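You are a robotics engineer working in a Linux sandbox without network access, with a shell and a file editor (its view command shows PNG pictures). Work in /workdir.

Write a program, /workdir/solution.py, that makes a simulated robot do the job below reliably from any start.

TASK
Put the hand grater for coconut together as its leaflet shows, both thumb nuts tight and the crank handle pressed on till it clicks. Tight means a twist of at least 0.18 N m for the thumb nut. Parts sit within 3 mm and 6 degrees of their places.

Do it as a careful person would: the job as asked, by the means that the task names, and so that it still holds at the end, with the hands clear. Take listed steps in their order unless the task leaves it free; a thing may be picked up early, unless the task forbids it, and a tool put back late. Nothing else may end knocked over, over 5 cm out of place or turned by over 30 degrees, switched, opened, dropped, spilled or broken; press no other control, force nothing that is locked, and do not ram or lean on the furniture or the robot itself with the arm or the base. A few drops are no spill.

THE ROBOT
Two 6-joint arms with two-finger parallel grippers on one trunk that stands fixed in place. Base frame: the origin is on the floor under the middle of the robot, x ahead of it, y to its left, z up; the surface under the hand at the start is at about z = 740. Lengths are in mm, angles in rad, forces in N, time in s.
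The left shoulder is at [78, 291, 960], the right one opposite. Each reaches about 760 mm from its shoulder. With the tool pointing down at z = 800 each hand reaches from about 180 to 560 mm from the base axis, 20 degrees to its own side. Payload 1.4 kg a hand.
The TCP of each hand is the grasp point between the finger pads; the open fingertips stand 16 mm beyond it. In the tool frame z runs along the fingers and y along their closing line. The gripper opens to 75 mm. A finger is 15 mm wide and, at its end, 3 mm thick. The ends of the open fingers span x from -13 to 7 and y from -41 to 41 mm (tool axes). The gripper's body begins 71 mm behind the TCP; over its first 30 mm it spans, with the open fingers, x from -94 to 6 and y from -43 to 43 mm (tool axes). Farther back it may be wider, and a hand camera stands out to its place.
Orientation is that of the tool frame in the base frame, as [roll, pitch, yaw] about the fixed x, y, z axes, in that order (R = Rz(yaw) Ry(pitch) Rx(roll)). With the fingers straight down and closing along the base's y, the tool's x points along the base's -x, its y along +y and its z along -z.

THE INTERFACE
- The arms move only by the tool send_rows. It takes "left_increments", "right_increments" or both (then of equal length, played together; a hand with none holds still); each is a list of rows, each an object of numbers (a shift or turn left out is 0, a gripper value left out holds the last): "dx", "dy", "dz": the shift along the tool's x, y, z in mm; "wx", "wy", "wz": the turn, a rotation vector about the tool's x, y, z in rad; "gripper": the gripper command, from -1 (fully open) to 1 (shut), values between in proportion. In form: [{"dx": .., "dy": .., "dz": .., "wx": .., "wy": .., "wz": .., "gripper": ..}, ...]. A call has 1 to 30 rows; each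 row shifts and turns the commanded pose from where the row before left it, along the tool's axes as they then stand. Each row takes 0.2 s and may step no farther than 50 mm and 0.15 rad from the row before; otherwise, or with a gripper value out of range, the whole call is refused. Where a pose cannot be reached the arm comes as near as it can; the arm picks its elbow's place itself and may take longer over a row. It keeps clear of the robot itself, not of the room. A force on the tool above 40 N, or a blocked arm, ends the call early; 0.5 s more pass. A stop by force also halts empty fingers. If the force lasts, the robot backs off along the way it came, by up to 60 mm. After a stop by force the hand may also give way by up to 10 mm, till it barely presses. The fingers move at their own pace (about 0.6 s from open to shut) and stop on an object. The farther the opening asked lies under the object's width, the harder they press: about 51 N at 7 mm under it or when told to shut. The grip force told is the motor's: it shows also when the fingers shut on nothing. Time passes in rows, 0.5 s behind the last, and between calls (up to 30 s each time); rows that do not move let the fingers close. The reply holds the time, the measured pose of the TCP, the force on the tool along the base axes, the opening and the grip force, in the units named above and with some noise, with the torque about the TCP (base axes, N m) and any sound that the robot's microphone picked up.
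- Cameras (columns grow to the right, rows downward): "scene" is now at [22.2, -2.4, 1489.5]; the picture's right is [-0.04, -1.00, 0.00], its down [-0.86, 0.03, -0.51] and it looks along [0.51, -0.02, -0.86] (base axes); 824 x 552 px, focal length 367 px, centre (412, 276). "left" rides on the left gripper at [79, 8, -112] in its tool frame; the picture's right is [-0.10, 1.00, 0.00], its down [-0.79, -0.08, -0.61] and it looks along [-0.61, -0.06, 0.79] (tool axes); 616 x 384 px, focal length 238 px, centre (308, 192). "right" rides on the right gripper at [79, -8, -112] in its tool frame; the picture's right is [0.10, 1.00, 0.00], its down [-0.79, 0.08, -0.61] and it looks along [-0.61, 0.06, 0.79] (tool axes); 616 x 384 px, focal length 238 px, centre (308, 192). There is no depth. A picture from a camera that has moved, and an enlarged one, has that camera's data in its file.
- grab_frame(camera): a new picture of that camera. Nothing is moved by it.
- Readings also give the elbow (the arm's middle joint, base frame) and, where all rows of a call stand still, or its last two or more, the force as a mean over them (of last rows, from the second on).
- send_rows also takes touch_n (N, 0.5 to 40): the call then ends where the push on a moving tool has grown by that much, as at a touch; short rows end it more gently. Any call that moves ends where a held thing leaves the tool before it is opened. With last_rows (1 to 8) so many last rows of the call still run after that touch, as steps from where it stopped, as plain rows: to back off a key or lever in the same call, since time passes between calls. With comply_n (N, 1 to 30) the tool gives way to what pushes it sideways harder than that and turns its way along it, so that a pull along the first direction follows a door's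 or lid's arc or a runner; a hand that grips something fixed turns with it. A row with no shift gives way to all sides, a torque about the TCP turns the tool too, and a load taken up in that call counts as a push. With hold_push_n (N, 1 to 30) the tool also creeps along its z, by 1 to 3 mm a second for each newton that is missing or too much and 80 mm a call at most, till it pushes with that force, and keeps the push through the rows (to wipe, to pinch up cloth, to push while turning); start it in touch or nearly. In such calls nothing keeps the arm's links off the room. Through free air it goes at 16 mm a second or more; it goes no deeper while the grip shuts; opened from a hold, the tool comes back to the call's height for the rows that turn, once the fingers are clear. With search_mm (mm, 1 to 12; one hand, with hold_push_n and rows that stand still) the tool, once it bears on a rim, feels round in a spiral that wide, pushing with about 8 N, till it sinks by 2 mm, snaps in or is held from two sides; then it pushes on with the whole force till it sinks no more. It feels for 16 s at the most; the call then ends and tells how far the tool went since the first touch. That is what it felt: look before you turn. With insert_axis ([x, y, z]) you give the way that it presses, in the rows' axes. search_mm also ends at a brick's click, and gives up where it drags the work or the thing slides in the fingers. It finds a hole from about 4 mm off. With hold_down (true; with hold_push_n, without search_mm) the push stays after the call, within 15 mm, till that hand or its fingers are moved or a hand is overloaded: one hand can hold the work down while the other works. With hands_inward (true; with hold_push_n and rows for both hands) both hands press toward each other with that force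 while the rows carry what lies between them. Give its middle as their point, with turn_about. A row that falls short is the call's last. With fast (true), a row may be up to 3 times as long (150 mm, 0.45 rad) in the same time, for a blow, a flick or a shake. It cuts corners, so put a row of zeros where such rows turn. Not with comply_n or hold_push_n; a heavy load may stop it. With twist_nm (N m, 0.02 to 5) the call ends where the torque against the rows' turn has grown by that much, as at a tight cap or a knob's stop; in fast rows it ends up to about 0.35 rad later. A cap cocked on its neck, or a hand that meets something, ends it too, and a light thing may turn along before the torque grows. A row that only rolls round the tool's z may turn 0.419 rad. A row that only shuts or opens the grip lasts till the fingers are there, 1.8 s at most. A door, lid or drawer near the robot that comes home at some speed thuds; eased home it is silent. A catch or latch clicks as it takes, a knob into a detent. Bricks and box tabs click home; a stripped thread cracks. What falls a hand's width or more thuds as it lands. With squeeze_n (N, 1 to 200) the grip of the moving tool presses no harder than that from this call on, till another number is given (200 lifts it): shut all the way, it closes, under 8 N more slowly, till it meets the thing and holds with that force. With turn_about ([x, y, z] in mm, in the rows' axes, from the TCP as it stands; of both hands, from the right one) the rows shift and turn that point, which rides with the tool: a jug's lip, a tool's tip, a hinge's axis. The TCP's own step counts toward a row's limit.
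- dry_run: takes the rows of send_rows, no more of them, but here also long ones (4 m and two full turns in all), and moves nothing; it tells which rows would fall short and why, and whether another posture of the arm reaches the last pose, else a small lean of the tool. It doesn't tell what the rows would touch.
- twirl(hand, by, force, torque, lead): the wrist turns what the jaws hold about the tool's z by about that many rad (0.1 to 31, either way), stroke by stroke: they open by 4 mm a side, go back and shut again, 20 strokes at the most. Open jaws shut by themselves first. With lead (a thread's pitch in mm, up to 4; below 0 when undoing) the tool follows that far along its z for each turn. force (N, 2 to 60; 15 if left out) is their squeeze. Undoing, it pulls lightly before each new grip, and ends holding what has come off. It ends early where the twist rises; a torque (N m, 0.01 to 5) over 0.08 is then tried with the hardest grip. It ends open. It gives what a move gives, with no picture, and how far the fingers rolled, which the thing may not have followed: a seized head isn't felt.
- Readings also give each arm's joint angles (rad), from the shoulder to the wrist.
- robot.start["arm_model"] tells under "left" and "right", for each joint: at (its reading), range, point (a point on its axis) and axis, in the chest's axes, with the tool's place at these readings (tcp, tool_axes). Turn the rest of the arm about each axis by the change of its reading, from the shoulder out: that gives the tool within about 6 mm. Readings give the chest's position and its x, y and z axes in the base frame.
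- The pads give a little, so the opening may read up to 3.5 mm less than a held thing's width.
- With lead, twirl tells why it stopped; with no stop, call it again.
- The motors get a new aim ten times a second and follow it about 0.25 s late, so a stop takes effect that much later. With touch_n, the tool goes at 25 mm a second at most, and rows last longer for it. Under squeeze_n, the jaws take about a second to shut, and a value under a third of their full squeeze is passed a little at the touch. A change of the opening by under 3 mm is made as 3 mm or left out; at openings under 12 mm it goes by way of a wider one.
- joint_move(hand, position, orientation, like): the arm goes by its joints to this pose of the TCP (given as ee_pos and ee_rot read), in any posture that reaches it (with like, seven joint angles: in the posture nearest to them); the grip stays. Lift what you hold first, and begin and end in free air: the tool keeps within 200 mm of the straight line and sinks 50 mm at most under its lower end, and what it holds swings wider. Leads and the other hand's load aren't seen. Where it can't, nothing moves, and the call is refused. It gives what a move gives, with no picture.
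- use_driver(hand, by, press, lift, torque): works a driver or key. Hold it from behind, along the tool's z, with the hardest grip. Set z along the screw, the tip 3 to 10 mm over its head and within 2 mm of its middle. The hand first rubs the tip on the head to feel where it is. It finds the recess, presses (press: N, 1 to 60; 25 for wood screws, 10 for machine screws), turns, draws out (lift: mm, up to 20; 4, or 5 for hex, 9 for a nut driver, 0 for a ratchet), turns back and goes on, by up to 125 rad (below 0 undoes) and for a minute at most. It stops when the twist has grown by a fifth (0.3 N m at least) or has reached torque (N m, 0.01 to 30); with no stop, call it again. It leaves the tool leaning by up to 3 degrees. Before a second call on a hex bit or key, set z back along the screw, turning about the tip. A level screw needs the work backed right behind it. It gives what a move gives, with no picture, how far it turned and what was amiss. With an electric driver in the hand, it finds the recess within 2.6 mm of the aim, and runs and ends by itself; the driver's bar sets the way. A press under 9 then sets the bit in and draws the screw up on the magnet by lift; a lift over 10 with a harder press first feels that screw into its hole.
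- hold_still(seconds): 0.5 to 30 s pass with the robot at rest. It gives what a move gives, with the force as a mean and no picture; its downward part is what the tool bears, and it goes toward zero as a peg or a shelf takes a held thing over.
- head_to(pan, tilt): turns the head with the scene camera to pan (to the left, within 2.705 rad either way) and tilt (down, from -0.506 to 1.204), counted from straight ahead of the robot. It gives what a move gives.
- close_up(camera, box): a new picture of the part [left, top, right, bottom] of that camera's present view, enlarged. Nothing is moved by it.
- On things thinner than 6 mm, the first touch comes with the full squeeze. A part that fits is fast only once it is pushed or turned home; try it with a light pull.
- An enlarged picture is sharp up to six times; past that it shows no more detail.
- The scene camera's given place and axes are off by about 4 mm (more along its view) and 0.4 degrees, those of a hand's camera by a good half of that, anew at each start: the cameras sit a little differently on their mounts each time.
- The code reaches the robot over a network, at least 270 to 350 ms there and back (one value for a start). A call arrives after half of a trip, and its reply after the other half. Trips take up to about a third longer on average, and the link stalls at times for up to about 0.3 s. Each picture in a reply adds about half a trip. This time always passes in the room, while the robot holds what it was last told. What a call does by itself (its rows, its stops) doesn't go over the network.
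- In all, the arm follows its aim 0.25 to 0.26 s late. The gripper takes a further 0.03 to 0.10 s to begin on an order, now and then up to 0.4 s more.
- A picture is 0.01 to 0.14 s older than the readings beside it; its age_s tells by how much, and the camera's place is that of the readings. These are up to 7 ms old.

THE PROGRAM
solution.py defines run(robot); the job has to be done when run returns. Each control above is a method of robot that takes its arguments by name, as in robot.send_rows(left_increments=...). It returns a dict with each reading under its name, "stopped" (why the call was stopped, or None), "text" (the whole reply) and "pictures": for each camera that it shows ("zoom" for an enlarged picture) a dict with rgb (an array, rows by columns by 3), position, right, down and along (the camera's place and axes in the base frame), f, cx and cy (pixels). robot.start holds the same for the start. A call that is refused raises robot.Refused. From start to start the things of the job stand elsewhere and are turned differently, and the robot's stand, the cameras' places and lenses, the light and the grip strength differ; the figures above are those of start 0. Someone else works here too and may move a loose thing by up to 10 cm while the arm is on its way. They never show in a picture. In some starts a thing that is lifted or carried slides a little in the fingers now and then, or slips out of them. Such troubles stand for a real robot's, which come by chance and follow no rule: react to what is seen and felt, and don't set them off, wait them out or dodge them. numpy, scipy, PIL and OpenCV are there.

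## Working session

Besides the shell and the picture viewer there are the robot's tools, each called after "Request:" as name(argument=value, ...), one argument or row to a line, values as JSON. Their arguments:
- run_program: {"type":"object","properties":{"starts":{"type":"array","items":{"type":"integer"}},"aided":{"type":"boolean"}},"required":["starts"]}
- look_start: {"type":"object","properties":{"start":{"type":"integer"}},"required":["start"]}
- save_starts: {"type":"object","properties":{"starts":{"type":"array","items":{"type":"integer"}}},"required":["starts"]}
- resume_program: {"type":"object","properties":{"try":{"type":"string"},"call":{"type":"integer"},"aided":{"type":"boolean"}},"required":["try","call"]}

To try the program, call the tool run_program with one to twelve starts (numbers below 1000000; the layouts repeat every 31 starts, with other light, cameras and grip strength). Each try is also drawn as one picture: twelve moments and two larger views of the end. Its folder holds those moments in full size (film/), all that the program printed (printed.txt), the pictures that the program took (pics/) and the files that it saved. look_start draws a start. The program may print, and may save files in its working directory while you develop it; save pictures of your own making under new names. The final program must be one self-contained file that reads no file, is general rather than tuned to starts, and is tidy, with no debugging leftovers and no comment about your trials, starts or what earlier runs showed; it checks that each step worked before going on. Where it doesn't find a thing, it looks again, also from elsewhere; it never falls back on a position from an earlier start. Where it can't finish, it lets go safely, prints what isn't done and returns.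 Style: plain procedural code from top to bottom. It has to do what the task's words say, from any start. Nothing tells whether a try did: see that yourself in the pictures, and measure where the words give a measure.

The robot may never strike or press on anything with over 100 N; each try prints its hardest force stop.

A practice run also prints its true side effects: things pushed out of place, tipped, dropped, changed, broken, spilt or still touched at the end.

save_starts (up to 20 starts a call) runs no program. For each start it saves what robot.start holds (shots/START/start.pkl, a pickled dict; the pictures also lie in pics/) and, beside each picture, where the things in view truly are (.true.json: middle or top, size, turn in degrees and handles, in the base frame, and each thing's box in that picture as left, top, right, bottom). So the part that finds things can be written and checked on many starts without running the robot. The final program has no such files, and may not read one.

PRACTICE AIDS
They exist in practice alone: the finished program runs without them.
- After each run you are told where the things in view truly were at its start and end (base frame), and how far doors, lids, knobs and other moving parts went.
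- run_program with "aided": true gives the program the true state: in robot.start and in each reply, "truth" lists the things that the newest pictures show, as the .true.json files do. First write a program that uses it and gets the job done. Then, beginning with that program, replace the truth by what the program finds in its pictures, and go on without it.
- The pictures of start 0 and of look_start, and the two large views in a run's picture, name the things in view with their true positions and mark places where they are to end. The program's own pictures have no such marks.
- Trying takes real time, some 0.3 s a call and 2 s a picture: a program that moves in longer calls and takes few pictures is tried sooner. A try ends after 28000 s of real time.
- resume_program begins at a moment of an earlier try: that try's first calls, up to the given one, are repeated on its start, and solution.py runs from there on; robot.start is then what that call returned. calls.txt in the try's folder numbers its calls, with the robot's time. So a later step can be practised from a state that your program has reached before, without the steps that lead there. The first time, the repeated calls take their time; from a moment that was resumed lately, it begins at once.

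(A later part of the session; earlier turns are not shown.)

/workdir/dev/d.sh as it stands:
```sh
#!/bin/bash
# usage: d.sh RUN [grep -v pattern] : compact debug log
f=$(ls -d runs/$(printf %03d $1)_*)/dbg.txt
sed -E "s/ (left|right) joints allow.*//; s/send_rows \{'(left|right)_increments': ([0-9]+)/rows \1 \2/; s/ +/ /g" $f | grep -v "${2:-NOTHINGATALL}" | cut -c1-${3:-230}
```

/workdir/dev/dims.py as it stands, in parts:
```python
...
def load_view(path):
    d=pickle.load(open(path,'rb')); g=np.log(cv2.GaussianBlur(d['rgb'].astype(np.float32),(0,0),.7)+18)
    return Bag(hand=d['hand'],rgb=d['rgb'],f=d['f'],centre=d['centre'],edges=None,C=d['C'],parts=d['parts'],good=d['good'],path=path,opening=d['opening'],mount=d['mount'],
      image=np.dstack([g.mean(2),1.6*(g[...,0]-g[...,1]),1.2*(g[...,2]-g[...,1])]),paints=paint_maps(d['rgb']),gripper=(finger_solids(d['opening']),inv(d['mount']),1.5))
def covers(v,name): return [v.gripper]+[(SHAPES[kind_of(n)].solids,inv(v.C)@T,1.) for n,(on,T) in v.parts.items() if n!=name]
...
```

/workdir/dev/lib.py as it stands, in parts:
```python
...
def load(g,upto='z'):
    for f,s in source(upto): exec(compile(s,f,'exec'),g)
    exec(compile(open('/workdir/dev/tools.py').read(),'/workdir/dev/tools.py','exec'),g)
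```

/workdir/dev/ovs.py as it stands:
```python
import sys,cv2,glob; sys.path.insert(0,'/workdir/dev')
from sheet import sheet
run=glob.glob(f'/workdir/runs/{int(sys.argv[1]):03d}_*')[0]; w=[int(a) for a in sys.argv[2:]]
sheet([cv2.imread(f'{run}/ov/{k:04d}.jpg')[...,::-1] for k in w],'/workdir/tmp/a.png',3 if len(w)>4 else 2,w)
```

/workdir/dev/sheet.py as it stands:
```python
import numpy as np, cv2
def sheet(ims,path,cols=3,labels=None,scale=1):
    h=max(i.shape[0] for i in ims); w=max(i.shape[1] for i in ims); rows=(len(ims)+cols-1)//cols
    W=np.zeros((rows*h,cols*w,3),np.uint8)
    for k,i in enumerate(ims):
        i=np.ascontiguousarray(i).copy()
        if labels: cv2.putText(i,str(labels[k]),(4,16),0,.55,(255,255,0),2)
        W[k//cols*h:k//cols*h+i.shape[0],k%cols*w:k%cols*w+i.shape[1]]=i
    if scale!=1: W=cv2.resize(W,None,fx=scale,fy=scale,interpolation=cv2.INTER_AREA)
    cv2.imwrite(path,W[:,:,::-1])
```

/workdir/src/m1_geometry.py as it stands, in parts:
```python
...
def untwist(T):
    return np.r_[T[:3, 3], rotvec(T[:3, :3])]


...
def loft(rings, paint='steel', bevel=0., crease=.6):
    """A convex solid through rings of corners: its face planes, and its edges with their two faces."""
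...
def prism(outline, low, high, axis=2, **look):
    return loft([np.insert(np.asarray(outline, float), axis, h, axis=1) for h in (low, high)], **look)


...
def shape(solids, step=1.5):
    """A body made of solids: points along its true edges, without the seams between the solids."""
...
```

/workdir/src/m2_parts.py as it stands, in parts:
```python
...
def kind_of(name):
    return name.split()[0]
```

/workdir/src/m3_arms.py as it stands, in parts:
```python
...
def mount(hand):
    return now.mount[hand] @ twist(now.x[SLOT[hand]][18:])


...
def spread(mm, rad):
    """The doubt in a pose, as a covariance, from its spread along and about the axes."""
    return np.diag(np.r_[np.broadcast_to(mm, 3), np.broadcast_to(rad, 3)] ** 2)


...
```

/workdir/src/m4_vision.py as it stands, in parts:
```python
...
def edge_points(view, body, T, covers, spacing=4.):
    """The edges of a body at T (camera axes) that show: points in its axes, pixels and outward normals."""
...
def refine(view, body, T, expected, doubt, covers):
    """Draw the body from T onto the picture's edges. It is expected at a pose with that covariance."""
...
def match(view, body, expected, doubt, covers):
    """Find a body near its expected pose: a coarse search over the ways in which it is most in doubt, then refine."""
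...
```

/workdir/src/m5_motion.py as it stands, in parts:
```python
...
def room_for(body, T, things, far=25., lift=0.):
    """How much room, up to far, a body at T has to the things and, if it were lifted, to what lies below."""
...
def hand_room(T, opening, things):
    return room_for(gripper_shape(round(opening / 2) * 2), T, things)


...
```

```bash
cd /workdir; dev/d.sh 11 'hold_still' 200 | sed -n '13,200p' | sed -E 's/ M \[[^]]*\]//; s/ g [0-9.]+//'
```

```text
[12|17] in hand [ 1.66 2.8 -2.59 0.04 -0.01 0.02]
[12|17] CHECKPOINT 12 pan held
[13|25] rows left 30} pos [365.3 -40.8 928.2] F [-0.9 0.8 0.4] w 2.2 
[14|26] rows left 2} pos [365.4 -42.8 899.9] F [ 0.1 -0.7 -1. ] w 2.2 
[15|26] look left ('pan', 'frame') ok=True f=340 2.1s corr 5.3mm 0.41deg fra 424/78/100/2.2 pan 497/74/97/2.6 rol 118/65/64/2.1 pus 151/70/97/3.1 cra 17/81/41/1.6
[15|26] mouth 110.16005617976296
[16|29] rows left 7} pos [373.9 -39.4 882.8] F [ 0. 0.7 -0.3] w 2.2 
[17|29] look left ('pan', 'frame') ok=True f=340 1.8s corr 2.9mm 0.21deg fra 405/77/98/1.8 pan 497/75/97/1.0 rol 124/75/59/1.5 pus 139/69/100/1.5
[17|29] line up [ -1.79 42.94 100.56] [ 0.76 -0.21 -0.18]
[18|32] rows left 6} pos [378.1 -39.6 882.8] F [ 0.5 -0.3 -1.3] w 2.2 
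[19|32] look left ('pan', 'frame') ok=True f=339 1.9s corr 1.3mm 0.17deg fra 411/78/99/0.8 pan 498/75/97/0.7 rol 129/77/61/0.7 pus 125/71/100/1.0 cra 14/84/43/0.9
[19|32] line up [ -1.68 38.75 101.51] [-0.14 0.01 -0.1 ]
[20|35] rows left 6} pos [377.5 -38.3 885.1] F [ 0.4 -0.6 -0.2] w 2.2 
[21|35] look left ('pan', 'frame') ok=True f=339 1.4s corr 2.0mm 0.17deg fra 410/77/99/0.9 pan 494/75/96/0.5 rol 127/77/61/0.2 pus 129/74/100/0.8 cra 14/85/43/0.6
[21|35] line up [ -0.33 39.76 103.57] [0.17 0.09 0.25]
[22|38] rows left 7} pos [381.2 -38.8 875.5] F [ 0.7 -1.6 0.3] w 2.2 
[23|38] look left ('pan', 'frame') ok=True f=339 2.0s corr 1.6mm 0.09deg fra 408/77/98/0.6 pan 494/75/95/0.4 rol 131/77/57/0.3 pus 152/69/100/0.9 cra 13/78/23/0.6!
[23|38] advance 100.16005617976296 0 [-1.16 36.07 93.83] [0.06 0.03 0.13]
[24|41] rows left 9} pos [389.9 -38.6 852.9] F [ 0.6 0. -1.1] w 2.2 
[25|41] look left ('pan', 'frame') ok=True f=335 1.4s corr 1.3mm 0.21deg fra 412/75/96/1.2 pan 464/74/95/0.3 rol 144/76/53/0.6 pus 142/72/99/1.3
[25|41] advance 75.16005617976296 0 [-0.8 26.82 70.73] [0.17 0.11 0.1 ]
[26|45] rows left 9} pos [397.8 -38.6 829.8] F [ 0.3 0.6 -1.4] w 2.2 
[27|45] look left ('pan', 'frame') ok=True f=305 1.6s corr 0.9mm 0.21deg fra 434/76/94/1.6 pan 428/73/93/0.1 rol 142/76/59/0.9 pus 200/66/98/1.4
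[27|45] advance 50.16005617976296 0 [-0.92 18.04 47.85] [ 0.15 0.06 -0.08]
[28|48] rows left 9} pos [406.9 -38.3 805.9] F [ 0.8 -1.3 -0.5] w 2.2 
[29|48] look left ('pan', 'frame') ok=True f=305 1.5s corr 1.9mm 0.20deg fra 405/73/95/1.8 pan 351/67/87/0.7 rol 143/78/50/1.4 pus 176/74/95/1.1
[29|48] advance 25.16005617976296 0 [-1.32 9.62 22.87] [0.1 0.06 0.04]
[30|51] rows left 9} pos [413.9 -39.4 786.4] F [-0.8 -0.1 1.7] w 2.2 
[31|51] look left ('pan', 'frame') ok=True f=305 2.2s corr 3.4mm 0.28deg fra 361/73/97/2.3 pan 340/68/82/1.5 rol 145/81/71/1.0 pus 127/76/94/1.7
[31|51] advance 0 1.5 [-3.45 3.34 4.55] [ 0.39 0.39 -0.14]
[32|55] rows left 12} pos [375.7 -40.8 882.7] F [ 2. -2.6 -1.4] w 2.2 
[33|57] rows left 6} pos [377.1 -38.1 884.4] F [-0.5 0.2 -0.9] w 2.2 
[34|57] look left ('pan', 'frame') ok=True f=338 2.2s corr 0.9mm 0.30deg fra 406/78/99/0.9 pan 497/74/97/1.7 rol 127/78/63/0.4 pus 129/69/99/0.8 cra 12/85/42/0.3
[34|57] line up [ 0.1 39.29 103.89] [-0.44 -0.52 0.25]
[35|60] rows left 7} pos [380.6 -39.2 873.9] F [-1. 1.9 -1.7] w 2.2 
[36|60] look left ('pan', 'frame') ok=True f=338 1.6s corr 1.6mm 0.08deg fra 408/78/99/0.6 pan 492/75/94/0.4 rol 131/79/51/0.3 pus 154/70/100/0.5
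[36|60] advance 100.16005617976296 0 [-0.89 35.89 92.67] [ 0.15 -0.08 0.23]
[37|64] rows left 9} pos [389. -39.6 851.1] F [-0.6 0.2 -1.2] w 2.2 
[38|64] look left ('pan', 'frame') ok=True f=333 2.1s corr 2.3mm 0.22deg fra 407/75/96/1.0 pan 471/74/93/0.5 rol 138/78/59/0.3 pus 150/73/98/0.9
[38|64] advance 75.16005617976296 0 [-2.19 27.71 68.97] [-0.02 0.45 0. ]
[39|67] rows left 9} pos [397.7 -37.8 828.8] F [-0.6 1. -1.1] w 2.2 
[40|67] look left ('pan', 'frame') ok=True f=305 2.7s corr 1.1mm 0.17deg fra 432/76/96/2.3 pan 413/71/92/0.3 rol 138/75/63/0.6 pus 205/68/97/0.7
[40|67] advance 50.16005617976296 0 [-0.19 18.43 46.31] [0.48 0.22 0.2 ]
[41|70] rows left 9} pos [406.2 -38.8 804.8] F [ 1.7 -0.3 -0.6] w 2.2 
[42|70] look left ('pan', 'frame') ok=True f=305 2.4s corr 1.4mm 0.16deg fra 401/74/93/1.5 pan 355/66/88/0.6 rol 142/78/62/0.9 pus 178/76/94/0.9
[42|70] advance 25.16005617976296 0 [-1.28 9.98 22.32] [ 0.47 0.23 -0.12]
[43|74] rows left 9} pos [415.3 -39.3 786.2] F [-1.6 -0.3 2.5] w 2.2 
[44|74] look left ('pan', 'frame') ok=True f=305 1.9s corr 2.9mm 0.20deg fra 370/73/95/2.0 pan 328/69/86/1.3 rol 144/80/78/0.9 pus 120/74/95/1.5
[44|74] advance 0 1.5 [-2.95 2.04 6. ] [-0.22 0.34 -0.13]
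[45|78] rows left 12} pos [377. -40.3 879.9] F [-0.3 0.4 -1.4] w 2.2 
[46|80] rows left 6} pos [377.4 -38.4 882.9] F [ 0.2 -0.2 -1.2] w 2.2 
[47|80] look left ('pan', 'frame') ok=True f=338 1.5s corr 1.2mm 0.18deg fra 409/77/98/1.1 pan 490/74/96/2.0 rol 129/78/65/0.4 pus 130/72/99/0.8 cra 13/86/38/0.3
[47|80] line up [ -0.19 39.52 102.45] [-0.17 -0.27 0.38]
[48|82] rows left 7} pos [381.7 -39.1 873.6] F [ 0.4 0.1 -1.1] w 2.2 
[49|82] look left ('pan', 'frame') ok=True f=338 1.4s corr 0.9mm 0.13deg fra 402/77/99/0.9 pan 492/74/93/0.7 rol 133/77/52/0.4 pus 150/75/100/0.7
[49|82] advance 100.16005617976296 0 [-0.6 34.77 92.62] [ 0.01 -0.12 0.2 ]
[50|86] rows left 9} pos [389.4 -39.1 851.1] F [-0.4 -0.6 -0.2] w 2.2 
[51|86] look left ('pan', 'frame') ok=True f=333 1.4s corr 2.2mm 0.22deg fra 406/76/95/0.8 pan 466/74/93/0.5 rol 142/79/58/0.4 pus 144/69/100/1.1
[51|86] advance 75.16005617976296 0 [-1.86 27.27 69.32] [-0.04 0.43 -0.08]
[52|89] rows left 9} pos [399.7 -38.6 829.6] F [ 0.4 -1.2 -0.3] w 2.2 
[53|89] look left ('pan', 'frame') ok=True f=305 2.0s corr 2.1mm 0.12deg fra 429/76/94/1.4 pan 434/73/91/0.3 rol 139/78/54/0.5 pus 198/67/96/0.9
[53|89] advance 50.16005617976296 0 [-2. 17.28 47.39] [ 0.07 0.33 -0.04]
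[54|93] rows left 9} pos [406.6 -38.1 804.7] F [ 0.5 -1.6 -1.8] w 2.2 
[55|93] look left ('pan', 'frame') ok=True f=305 1.6s corr 2.0mm 0.16deg fra 402/73/95/1.1 pan 352/67/88/1.0 rol 144/76/59/0.8 pus 180/73/94/0.9
[55|93] advance 25.16005617976296 0 [-1.06 10.05 22.17] [ 0.62 0.05 -0.13]
[56|96] rows left 9} pos [415.8 -40.1 786.4] F [-2.9 0.8 3.1] w 2.2 
[57|96] look left ('pan', 'frame') ok=True f=305 2.2s corr 3.3mm 0.19deg fra 357/72/96/2.2 pan 323/70/81/1.3 rol 142/80/77/0.8 pus 122/76/95/1.5
[57|96] advance 0 1.5 [-4.38 1.7 6.06] [ 0.1 0.44 -0.42]
[58|100] rows left 12} pos [378.2 -41.9 881.7] F [-1.3 1.9 -1.1] w 2.2 
[59|102] rows left 6} pos [380.1 -37.8 883.1] F [ 1.6 -3. -0.5] w 2.2 
[60|102] look left ('pan', 'frame') ok=True f=337 2.0s corr 2.2mm 0.06deg fra 412/76/99/1.3 pan 501/74/96/2.0 rol 131/79/55/0.3 pus 128/71/99/1.1 cra 13/85/38/0.5
[60|102] line up [ -0.67 37.9 102.28] [-0.32 -0.15 0.16]
[61|105] rows left 7} pos [381.1 -39.4 874.3] F [ 0.4 -0.1 -1.2] w 2.2 
[62|105] look left ('pan', 'frame') ok=True f=338 1.4s corr 1.0mm 0.17deg fra 404/77/99/1.2 pan 488/75/94/0.9 rol 131/79/58/0.6 pus 156/73/99/1.1 cra 12/85/42/0.3
[62|105] advance 100.16005617976296 0 [-1.06 35.67 93.69] [-0.19 0.06 0.39]
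[63|108] rows left 9} pos [388.9 -40.5 851.8] F [-1.1 1. -1.2] w 2.2 
[64|108] look left ('pan', 'frame') ok=True f=335 2.1s corr 1.9mm 0.13deg fra 405/75/95/0.6 pan 496/74/91/0.4 rol 140/77/54/0.6 pus 139/74/99/0.9
[64|108] advance 75.16005617976296 0 [-2.57 27.79 70.35] [0.07 0.25 0.21]
[65|112] rows left 9} pos [398.1 -39.3 827.3] F [-0.1 1.4 -0.6] w 2.2 
[66|112] look left ('pan', 'frame') ok=True f=305 1.5s corr 2.0mm 0.20deg fra 427/76/94/1.8 pan 428/72/90/0.3 rol 139/75/58/0.5 pus 203/65/97/1.1
[66|112] advance 50.16005617976296 0 [-2.13 18.17 44.9 ] [0.41 0.23 0.04]
[67|115] rows left 9} pos [405.8 -39.3 804.9] F [ 1.4 -0.9 -0.4] w 2.2 
[68|115] look left ('pan', 'frame') ok=True f=305 2.6s corr 1.2mm 0.17deg fra 402/73/96/1.0 pan 357/68/89/0.3 rol 139/78/63/0.6 pus 178/74/93/0.8
[68|115] advance 25.16005617976296 0 [-1.24 10.1 22.65] [0.18 0.08 0.1 ]
[69|119] rows left 9} pos [414.5 -39.6 786.1] F [-3. 3.7 1.7] w 2.2 
[70|119] look left ('pan', 'frame') ok=True f=305 1.5s corr 3.4mm 0.22deg fra 357/72/97/2.6 pan 328/70/86/1.5 rol 142/81/77/0.8 pus 124/75/95/1.7
[70|119] advance 0 1.5 [-3.62 2.76 5.44] [ 0.31 0.18 -0.43]
[71|123] rows left 12} pos [378.1 -39.4 882.7] F [-1.4 3. -1.1] w 2.2 
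[72|125] rows left 6} pos [378.7 -38.5 884.5] F [ 0.2 -0.1 -1.2] w 2.2 
[73|125] look left ('pan', 'frame') ok=True f=338 1.4s corr 1.5mm 0.25deg fra 411/76/98/1.1 pan 486/74/97/1.6 rol 130/76/64/0.3 pus 127/73/100/0.9 cra 14/86/43/0.2
[73|125] line up [ -0.72 38.49 104.5 ] [-0.39 -0.19 0.41]
[74|128] rows left 7} pos [380.6 -39.7 872.9] F [-1. 0.3 -0.4] w 2.2 
[75|128] look left ('pan', 'frame') ok=True f=338 1.6s corr 2.0mm 0.07deg fra 406/77/98/0.8 pan 488/76/94/0.5 rol 131/79/55/0.7 pus 155/74/100/0.9
[75|128] advance 100.16005617976296 0 [-1.75 36.42 92.12] [0.12 0.1 0.11]
[76|131] rows left 9} pos [387.9 -39.4 850.6] F [-0.2 0. -1.2] w 2.2 
[77|131] look left ('pan', 'frame') ok=True f=334 2.3s corr 1.8mm 0.15deg fra 408/76/94/0.7 pan 464/73/94/0.6 rol 137/80/60/0.4 pus 152/73/97/0.8
[77|131] advance 75.16005617976296 0 [-1.91 28.79 68.92] [ 0.19 0.33 -0.07]
[78|134] rows left 9} pos [398.2 -37.3 826.3] F [-0.8 0.9 -1.2] w 2.2 
[79|134] look left ('pan', 'frame') ok=True f=305 1.7s corr 2.0mm 0.05deg fra 431/75/94/1.2 pan 407/72/94/0.2 rol 135/77/56/0.5 pus 206/65/99/0.6
[79|134] advance 50.16005617976296 0 [-0.69 18.8 44.38] [ 0.39 -0.01 -0.06]
[80|138] rows left 9} pos [406.4 -38.6 804.8] F [ 0.5 -1.8 -0.2] w 2.2 
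[81|138] look left ('pan', 'frame') ok=True f=305 1.6s corr 1.4mm 0.15deg fra 402/74/94/1.4 pan 356/69/88/0.6 rol 139/77/59/0.6 pus 179/77/94/0.6
[81|138] advance 25.16005617976296 0 [-1.4 10.39 22.33] [ 0.5 0.13 -0.2 ]
[82|141] rows left 9} pos [414.4 -39.3 786.7] F [ 1.4 -1.6 1.8] w 2.2 
[83|141] look left ('pan', 'frame') ok=True f=305 1.5s corr 3.0mm 0.10deg fra 364/73/96/1.7 pan 327/69/86/1.5 rol 142/82/74/0.7 pus 123/75/95/1.5
[83|141] advance 0 1.5 [-3.22 3.25 5.34] [ 0.55 0.46 -0.21]
[84|145] rows left 12} pos [376.9 -41.2 880.9] F [-0.1 -0.2 0. ] w 2.2 
[85|147] rows left 6} pos [378.5 -39.1 880.8] F [ 0.5 -1.3 0.5] w 2.2 
[86|147] look left ('pan', 'frame') ok=True f=337 2.2s corr 0.7mm 0.32deg fra 406/77/99/1.1 pan 499/73/97/1.5 rol 132/78/53/0.5 pus 127/70/98/1.3 cra 12/86/42/0.1
[86|147] line up [ -0.51 38.1 101.13] [-0.18 -0.12 0.32]
[87|150] rows left 6} pos [380.3 -39.2 874. ] F [-1.1 4.2 -1.3] w 2.2 
[88|150] look left ('pan', 'frame') ok=True f=338 1.5s corr 2.1mm 0.16deg fra 407/77/99/0.6 pan 485/74/95/0.7 rol 131/78/60/0.4 pus 125/68/98/0.8
[88|150] advance 100.16005617976296 0 [-1.5 36.42 93.71] [-0.18 0.09 0.04]
[89|153] rows left 9} pos [389.3 -39.2 851.1] F [ 0.2 -1.4 -1. ] w 2.2 
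[90|153] look left ('pan', 'frame') ok=True f=334 1.4s corr 2.0mm 0.04deg fra 409/76/95/0.8 pan 480/74/92/0.7 rol 143/78/55/0.4 pus 145/73/99/1.0
[90|153] advance 75.16005617976296 0 [-2.08 27.54 69.45] [-0.06 0.22 -0.09]
[91|157] rows left 9} pos [398.7 -38.8 828.8] F [ 1.2 -1.8 -0.4] w 2.2 
[92|157] look left ('pan', 'frame') ok=True f=305 2.0s corr 2.4mm 0.19deg fra 428/76/95/1.7 pan 429/72/92/0.5 rol 136/76/60/0.6 pus 200/67/98/1.0
[92|157] advance 50.16005617976296 0 [-1.93 18.6 46.61] [ 0.46 0.27 -0.01]
[93|160] rows left 9} pos [405.1 -38.7 805.1] F [-0.6 0.6 -0.9] w 2.2 
[94|160] look left ('pan', 'frame') ok=True f=305 1.7s corr 1.8mm 0.03deg fra 403/74/95/0.7 pan 359/68/86/1.1 rol 140/75/60/0.5 pus 182/74/95/0.8
[94|160] advance 25.16005617976296 0 [-1.41 11.67 23.78] [ 0.6 0.05 -0.16]
[95|164] rows left 9} pos [413.3 -40.8 786.1] F [-0.6 -2.6 2.6] w 2.2 
[96|164] look left ('pan', 'frame') ok=True f=305 1.4s corr 2.8mm 0.23deg fra 358/72/96/1.9 pan 330/70/85/1.0 rol 140/80/75/0.8 pus 124/72/95/1.3
[96|164] advance 0 1.5 [-3.97 4.48 5.78] [ 0.03 0.13 -0.06]
[97|167] rows left 12} pos [375.6 -43.1 882.1] F [ 0.2 0.4 -1.3] w 2.2 
[98|169] rows left 6} pos [377.4 -39.6 882.5] F [ 0.8 -1. 0.2] w 2.2 
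[99|169] look left ('pan', 'frame') ok=True f=337 1.6s corr 0.5mm 0.26deg fra 410/77/99/1.3 pan 494/74/96/1.5 rol 133/76/64/0.4 pus 129/71/100/0.9 cra 13/86/38/0.2
[99|169] line up [ -0.91 39.26 102.91] [-0.18 -0.26 0.18]
[100|172] rows left 7} pos [380.5 -38.4 874.5] F [-0.5 2. -0.8] w 2.2 
[101|172] look left ('pan', 'frame') ok=True f=337 1.6s corr 2.0mm 0.16deg fra 403/77/99/0.5 pan 501/74/95/0.7 rol 131/76/60/0.6 pus 125/70/99/1.0
[101|172] advance 100.16005617976296 0 [-0.45 36.33 94.43] [-0.13 0.03 0.08]
[102|176] rows left 9} pos [389. -40. 852.8] F [ 0. 1.9 -0.5] w 2.2 
[103|176] look left ('pan', 'frame') ok=True f=337 1.6s corr 1.6mm 0.16deg fra 408/76/95/0.7 pan 475/74/91/0.2 rol 144/78/56/0.6 pus 130/75/100/0.8
[103|176] advance 75.16005617976296 0 [-1.98 27.86 72.4 ] [-0.08 0.36 0.03]
[104|179] rows left 9} pos [398.3 -38.9 827.8] F [ 0. -0.2 0.2] w 2.2 
[105|179] look left ('pan', 'frame') ok=True f=305 2.0s corr 1.9mm 0.28deg fra 426/77/95/2.0 pan 433/72/92/0.4 rol 139/77/56/0.5 pus 202/66/97/0.8
[105|179] advance 50.16005617976296 0 [-1.56 18.3 46.37] [ 0.25 0.32 -0.01]
[106|182] rows left 9} pos [406.8 -39. 806. ] F [ 1.6 -1.1 -0.2] w 2.2 
[107|182] look left ('pan', 'frame') ok=True f=305 1.5s corr 1.3mm 0.17deg fra 410/74/95/1.6 pan 349/69/86/1.0 rol 142/80/56/0.7 pus 178/73/94/0.7
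[107|182] advance 25.16005617976296 0 [-1.35 9.94 24.8 ] [ 0.48 0.21 -0.11]
[108|186] rows left 9} pos [415.3 -40.1 785.8] F [-2.9 3.7 1.5] w 2.2 
[109|186] look left ('pan', 'frame') ok=True f=305 1.6s corr 3.5mm 0.20deg fra 362/73/95/2.1 pan 331/70/85/0.8 rol 143/80/81/0.8 pus 119/76/95/1.4
[109|186] advance 0 1.5 [-4.13 2.07 6.67] [-0.42 0.47 -0.12]
[110|190] rows left 12} pos [376.5 -42.2 881.8] F [-0.1 0.4 -0.6] w 2.2 
[111|192] rows left 6} pos [376.7 -38.7 883.7] F [ 1. -1.4 -0.6] w 2.2 
[112|192] look left ('pan', 'frame') ok=True f=337 1.6s corr 1.1mm 0.23deg fra 412/77/98/1.1 pan 493/73/96/1.6 rol 126/77/56/0.5 pus 135/70/100/1.0 cra 12/86/25/0.2!
[112|192] line up [ -0.25 40.57 103.9 ] [-0.06 -0.05 0.21]
[113|194] rows left 6} pos [377.5 -39.8 883.7] F [-2. 2.8 -0.1] w 2.2 
[114|194] look left ('pan', 'frame') ok=True f=337 1.7s corr 1.6mm 0.13deg fra 416/77/99/0.9 pan 496/73/96/0.9 rol 129/79/60/0.4 pus 130/68/100/1.3 cra 13/86/38/0.2
[114|194] line up [ -1.68 39.19 104.33] [-0.17 0.15 0.1 ]
[115|197] rows left 7} pos [381.2 -39.5 873.6] F [ 0.6 -0.3 -1. ] w 2.2 
[116|197] look left ('pan', 'frame') ok=True f=337 1.8s corr 1.7mm 0.05deg fra 405/77/99/0.8 pan 499/73/96/0.9 rol 131/79/59/0.4 pus 125/70/100/0.9
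[116|197] advance 100.16005617976296 0 [-1.16 35.79 93.31] [-0.29 0.02 0.44]
[117|201] rows left 9} pos [389.5 -39.1 851.7] F [ 0.1 0.1 -1.1] w 2.2 
[118|201] look left ('pan', 'frame') ok=True f=335 2.3s corr 1.3mm 0.17deg fra 406/75/95/1.0 pan 452/74/94/0.3 rol 143/78/52/0.5 pus 140/74/100/0.6
[118|201] advance 75.16005617976296 0 [-0.92 27.41 70.87] [0.16 0.24 0.21]
[119|204] rows left 9} pos [397.9 -39.8 830.2] F [ 0. -1.3 -0.4] w 2.2 
[120|204] look left ('pan', 'frame') ok=True f=305 1.5s corr 2.0mm 0.16deg fra 433/76/94/0.9 pan 443/71/93/0.6 rol 141/76/57/0.4 pus 198/68/98/1.1
[120|204] advance 50.16005617976296 0 [-2.21 18.82 49.26] [0.32 0.41 0.08]
[121|207] rows left 9} pos [407.1 -39. 804.7] F [ 0.3 -0.6 -0.9] w 2.2 
[122|207] look left ('pan', 'frame') ok=True f=305 1.6s corr 1.0mm 0.18deg fra 408/73/95/1.5 pan 347/69/86/1.0 rol 143/80/53/0.7 pus 175/74/95/0.9
[122|207] advance 25.16005617976296 0 [-1.14 9.45 24.51] [0.22 0.04 0. ]
[123|211] rows left 9} pos [415.8 -41.1 786.2] F [-0.5 0.1 2.6] w 2.2 
[124|211] look left ('pan', 'frame') ok=True f=305 1.9s corr 3.2mm 0.17deg fra 371/73/95/2.0 pan 333/71/86/0.5 rol 143/81/80/0.9 pus 122/73/95/1.4
[124|211] advance 0 1.5 [-4.35 1.46 6.97] [-0.42 0.6 0.11]
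[125|215] rows left 12} pos [378.6 -41.9 881. ] F [-1.5 3.1 -1.3] w 2.2 
[125|215] Traceback (most recent call last):
 File "<string>", line 4, in guarded
 File "solution.py", line 7, in main
 put_in(h,p.goal,1.5,1.,(1.5,),3.)
 ~~~~~~^^^^^^^^^^^^^^^^^^^^^^^^^^^
 File "/workdir/src/m8_steps.py", line 55, in put_in
 raise Trouble(f'the {name} does not go in')
<run_path>.Trouble: the pan does not go in
```

```bash
cd /workdir; cat > dev/d.sh <<'E'
#!/bin/bash
# usage: d.sh RUN [from-call] [max lines] [keep-pattern] : compact debug log (default: only say() lines and failed looks)
f=$(ls -d runs/$(printf %03d $1)_*)/dbg.txt
sed -E "s/ (left|right) joints allow.*//; s/send_rows \{'(left|right)_increments': ([0-9]+)/rows \1 \2/; s/ +/ /g; s/\[ /[/g; s/ \]/]/g" $f | awk -F'[][|]' -v n=${2:-0} '($2=="" || $2+0>=n || $0 !~ /^\[/)' | grep -E "${4:-.}" | { if [ -z "$4" ]; then grep -vE "\] (rows .*g [0-9.-]+ ?$|hold_still \{[^}]*\} ?$|look .*ok=True)"; else cat; fi; } | cut -c1-220 | head -${3:-50}
E
dev/d.sh 11 28 8 'rows|adv'; python - <<'E'
import sys; sys.path.insert(0,'/workdir/dev'); import lib; lib.load(globals())
d=pickle.load(open('runs/011_start0/ov/0031.pkl','rb')); F=inv(d['parts']['frame'][1]); T=d['C']@inv(d['mount'])
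for n,(on,S) in d['parts'].items():
    if n!='pan': now.ground=np.full(CELLS,0.); print(n,round(hand_room(T,2,[(SHAPES[kind_of(n)],S)]),1),round(room_for(SHAPES['pan'],d['parts']['pan'][1],[(SHAPES[kind_of(n)],S)]),1),end='; ')
print(untwist(F@d['parts']['pan'][1]),untwist(F@T))
E
python dev/ovs.py 11 29 31
```

```text
[28|48] rows left 9} pos [406.9 -38.3 805.9] F [0.8 -1.3 -0.5] M [-0.02 0.04 0.01] w 2.2 g 51.1 
[29|48] advance 25.16005617976296 0 [-1.32 9.62 22.87] [0.1 0.06 0.04]
[30|51] rows left 9} pos [413.9 -39.4 786.4] F [-0.8 -0.1 1.7] M [-0.04 -0.03 -0.05] w 2.2 g 51.1 
[31|51] advance 0 1.5 [-3.45 3.34 4.55] [0.39 0.39 -0.14]
[32|55] rows left 12} pos [375.7 -40.8 882.7] F [2. -2.6 -1.4] M [0. 0.05 0.01] w 2.2 g 50.9 
[33|57] rows left 6} pos [377.1 -38.1 884.4] F [-0.5 0.2 -0.9] M [-0.02 0.06 0.04] w 2.2 g 51.2 
[35|60] rows left 7} pos [380.6 -39.2 873.9] F [-1. 1.9 -1.7] M [-0.03 0.02 -0.01] w 2.2 g 50.8 
[36|60] advance 100.16005617976296 0 [-0.89 35.89 92.67] [0.15 -0.08 0.23]
frame 12.6 0.5; block 1 25.0 25.0; block 2 25.0 25.0; roller 12.5 6.6; hopper 25.0 25.0; pusher 25.0 25.0; crank 25.0 25.0; nut 1 25.0 25.0; nut 2 25.0 25.0; [-3.45 40.54 32.61 -0.26  0.01 -0.  ] [ -2.08 111.11  40.42   2.85   0.03   0.01]
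```

View /workdir/tmp/a.png

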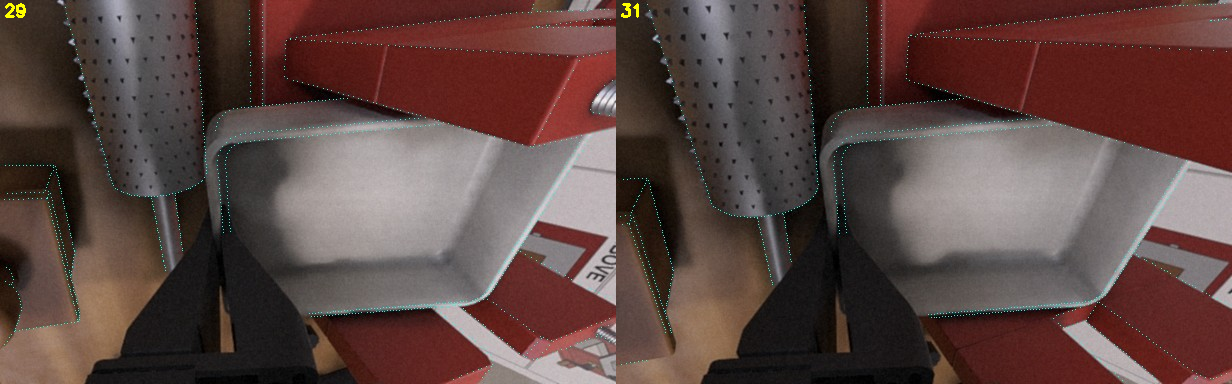

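```bash
cd /workdir; grep -h "g 5[0-9]" runs/008_start0/dbg.txt | grep -o "w [0-9.]* " | sort | uniq -c; cat > tmp/z3.py <<'E'
exec(open('/workdir/dev/dims.py').read())
V=[load_view(f'runs/010_start0/ov/{n:04d}.pkl') for n in (5,7,12,15,17)]+[load_view(f'runs/008_start0/ov/{n:04d}.pkl') for n in (5,7,18,28,32)]
def make(X=48,Y=65,H=36,wall=2.7,r=9.5,taper=0.,bev=.3,low=0):
    def rounded(x, y, r,z):
        t = np.linspace(0, np.pi / 2, 5)
        return np.concatenate([np.c_[np.cos(t + k * np.pi / 2), np.sin(t + k * np.pi / 2),0*t] * r + (a * (x - r), b * (y - r),z)
                               for k, (a, b) in enumerate([(1, 1), (-1, 1), (-1, -1), (1, -1)])])
    o1,i1,o0,i0=rounded(X,Y,r,H),rounded(X-wall,Y-wall,r-wall,H),rounded(X-taper,Y-taper,r,low),rounded(X-wall-taper,Y-wall-taper,r-wall,low)
    return [prism(rounded(X-taper-2,Y-taper-2,r-2,0)[:,:2],low,low+3)]+[loft([[o[k-1],o[k],i[k],i[k-1]] for o,i in ((o0,i0),(o1,i1))],bevel=bev) for k in range(len(o1))]
D=spread(2.,.02); cov=[covers(v,'pan') for v in V]
def ev(**p):
    b=shape(make(**p)); fs=[match(v,b,inv(v.C)@v.parts['pan'][1],D,c) for v,c in zip(V,cov)]
    print(p,f'{np.mean([f.quality for f in fs]):.3f}',np.array([f.quality for f in fs]),flush=True); return b,fs
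if __name__=='__main__':
    for w in (2.8,3.4,4,4.6): ev(wall=w)
    for t in (1,2): ev(wall=4,taper=t)
    for t in (8,12): ev(wall=4,r=t)
    for t in (1,2): ev(wall=4,low=t)
    for t in (.8,1.4): ev(wall=4,bev=t)
E
python tmp/z3.py
```

```text
     14 w 2.2 
     46 w 22.7 
{'wall': 2.8} 0.711 [0.75 0.72 0.69 0.71 0.71 0.75 0.71 0.71 0.65 0.69]
{'wall': 3.4} 0.660 [0.66 0.7  0.65 0.61 0.65 0.68 0.66 0.63 0.67 0.69]
{'wall': 4} 0.618 [0.66 0.62 0.61 0.6  0.6  0.64 0.59 0.6  0.64 0.63]
{'wall': 4.6} 0.619 [0.66 0.62 0.58 0.6  0.6  0.66 0.59 0.6  0.65 0.63]
{'wall': 4, 'taper': 1} 0.639 [0.71 0.65 0.61 0.62 0.63 0.64 0.62 0.61 0.66 0.65]
{'wall': 4, 'taper': 2} 0.624 [0.63 0.63 0.62 0.6  0.58 0.62 0.6  0.62 0.67 0.64]
{'wall': 4, 'r': 8} 0.618 [0.65 0.6  0.61 0.6  0.6  0.64 0.58 0.6  0.64 0.65]
{'wall': 4, 'r': 12} 0.616 [0.67 0.59 0.6  0.58 0.61 0.64 0.61 0.6  0.62 0.62]
{'wall': 4, 'low': 1} 0.628 [0.67 0.61 0.61 0.61 0.63 0.67 0.6  0.61 0.64 0.63]
{'wall': 4, 'low': 2} 0.631 [0.7  0.64 0.61 0.61 0.62 0.69 0.61 0.6  0.61 0.62]
{'wall': 4, 'bev': 0.8} 0.632 [0.68 0.63 0.62 0.58 0.62 0.67 0.63 0.63 0.63 0.64]
{'wall': 4, 'bev': 1.4} 0.642 [0.66 0.65 0.63 0.6  0.63 0.66 0.63 0.63 0.67 0.66]
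```

```bash
cd /workdir; cat > tmp/z6.py <<'E'
__name__='x'; exec(open('/workdir/tmp/z3.py').read())
D=spread(1.,.01)
for w in (2.2,2.5): ev(wall=w)
for t in (.5,1): ev(wall=2.5,taper=t)
for t in (8,11): ev(wall=2.5,r=t)
for t in (.7,1.5): ev(wall=2.5,low=t)
for t in (0,.7): ev(wall=2.5,bev=t)
b=shape(make(wall=2.5)); ims=[]
for r in ('010','011'):
    v=load_view(f'runs/{r}_start0/ov/0012.pkl'); T=inv(v.C)@v.parts['pan'][1]; f=refine(v,b,T,T,spread(.5,.005),covers(v,'pan')); print(f.quality,untwist(v.mount@f.T))
    im=cv2.resize(v.rgb,None,fx=1.5,fy=1.5,interpolation=cv2.INTER_CUBIC).copy()
    for x,y in (edge_points(v,b,f.T,covers(v,'pan'),5).u+.5)*1.5-.5: im[int(round(y))-1:int(round(y))+1,int(round(x))-1:int(round(x))+1]=(255,0,255)
    ims.append(im)
sheet(ims,'tmp/a.png',2)
E
python tmp/z6.py; dev/d.sh 11 0 8 'look'
```

```text
{'wall': 2.2} 0.658 [0.67 0.63 0.62 0.67 0.67 0.65 0.63 0.69 0.66 0.68]
{'wall': 2.5} 0.697 [0.72 0.7  0.69 0.71 0.71 0.72 0.7  0.72 0.64 0.65]
{'wall': 2.5, 'taper': 0.5} 0.737 [0.77 0.76 0.75 0.75 0.75 0.77 0.76 0.76 0.65 0.66]
{'wall': 2.5, 'taper': 1} 0.740 [0.77 0.76 0.77 0.74 0.75 0.77 0.77 0.76 0.64 0.66]
{'wall': 2.5, 'r': 8} 0.696 [0.72 0.71 0.69 0.71 0.71 0.72 0.7  0.71 0.64 0.65]
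{'wall': 2.5, 'r': 11} 0.692 [0.71 0.69 0.69 0.71 0.7  0.71 0.68 0.71 0.65 0.66]
{'wall': 2.5, 'low': 0.7} 0.713 [0.74 0.72 0.72 0.73 0.73 0.74 0.72 0.74 0.65 0.65]
{'wall': 2.5, 'low': 1.5} 0.727 [0.75 0.75 0.74 0.74 0.74 0.75 0.74 0.75 0.65 0.65]
{'wall': 2.5, 'bev': 0} 0.704 [0.74 0.71 0.71 0.72 0.72 0.74 0.7  0.73 0.64 0.64]
{'wall': 2.5, 'bev': 0.7} 0.677 [0.69 0.66 0.65 0.69 0.69 0.69 0.67 0.7  0.66 0.66]
0.6805124634839248 [-1.83 63.48 27.9   3.13  0.    0.01]
0.6805510884802847 [-1.91 64.38 28.82 -3.11 -0.03 -0.02]
[1|0] look left () ok=True f=238 1.7s corr 10.0mm 3.19deg fra 152/77/97/1.4 hop 160/73/96/1.3 pan 163/80/99/1.1 rol 86/68/87/0.9 pus 130/71/100/1.0 cra 68/79/71/1.2 blo1 67/75/88/0.8 blo2 76/77/75/1.1 nut1 23/70/61/0.8 n
[2|0] look right () ok=True f=238 2.2s corr 6.5mm 3.12deg fra 334/77/98/1.1 hop 40/83/90/1.1 rol 85/62/85/1.0 pus 91/75/100/0.8 cra 58/75/88/0.6 nut1 20/66/80/1.3
[5|8] look left ('pan',) ok=True f=482 2.6s corr 4.8mm 0.44deg hop 139/84/87/1.2 pan 580/75/96/2.8 blo1 343/68/93/1.7
[7|11] look left ('pan',) ok=True f=451 1.6s corr 1.7mm 0.31deg hop 75/81/93/0.6 pan 578/72/96/1.3 blo1 249/70/94/1.0
[12|17] look left ('pan',) ok=True f=412 2.4s corr 2.7mm 0.24deg hop 68/82/93/0.8 pan 552/68/99/1.9 blo1 55/71/82/0.7
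[15|26] look left ('pan', 'frame') ok=True f=340 2.1s corr 5.3mm 0.41deg fra 424/78/100/2.2 pan 497/74/97/2.6 rol 118/65/64/2.1 pus 151/70/97/3.1 cra 17/81/41/1.6
[17|29] look left ('pan', 'frame') ok=True f=340 1.8s corr 2.9mm 0.21deg fra 405/77/98/1.8 pan 497/75/97/1.0 rol 124/75/59/1.5 pus 139/69/100/1.5
[19|32] look left ('pan', 'frame') ok=True f=339 1.9s corr 1.3mm 0.17deg fra 411/78/99/0.8 pan 498/75/97/0.7 rol 129/77/61/0.7 pus 125/71/100/1.0 cra 14/84/43/0.9
```

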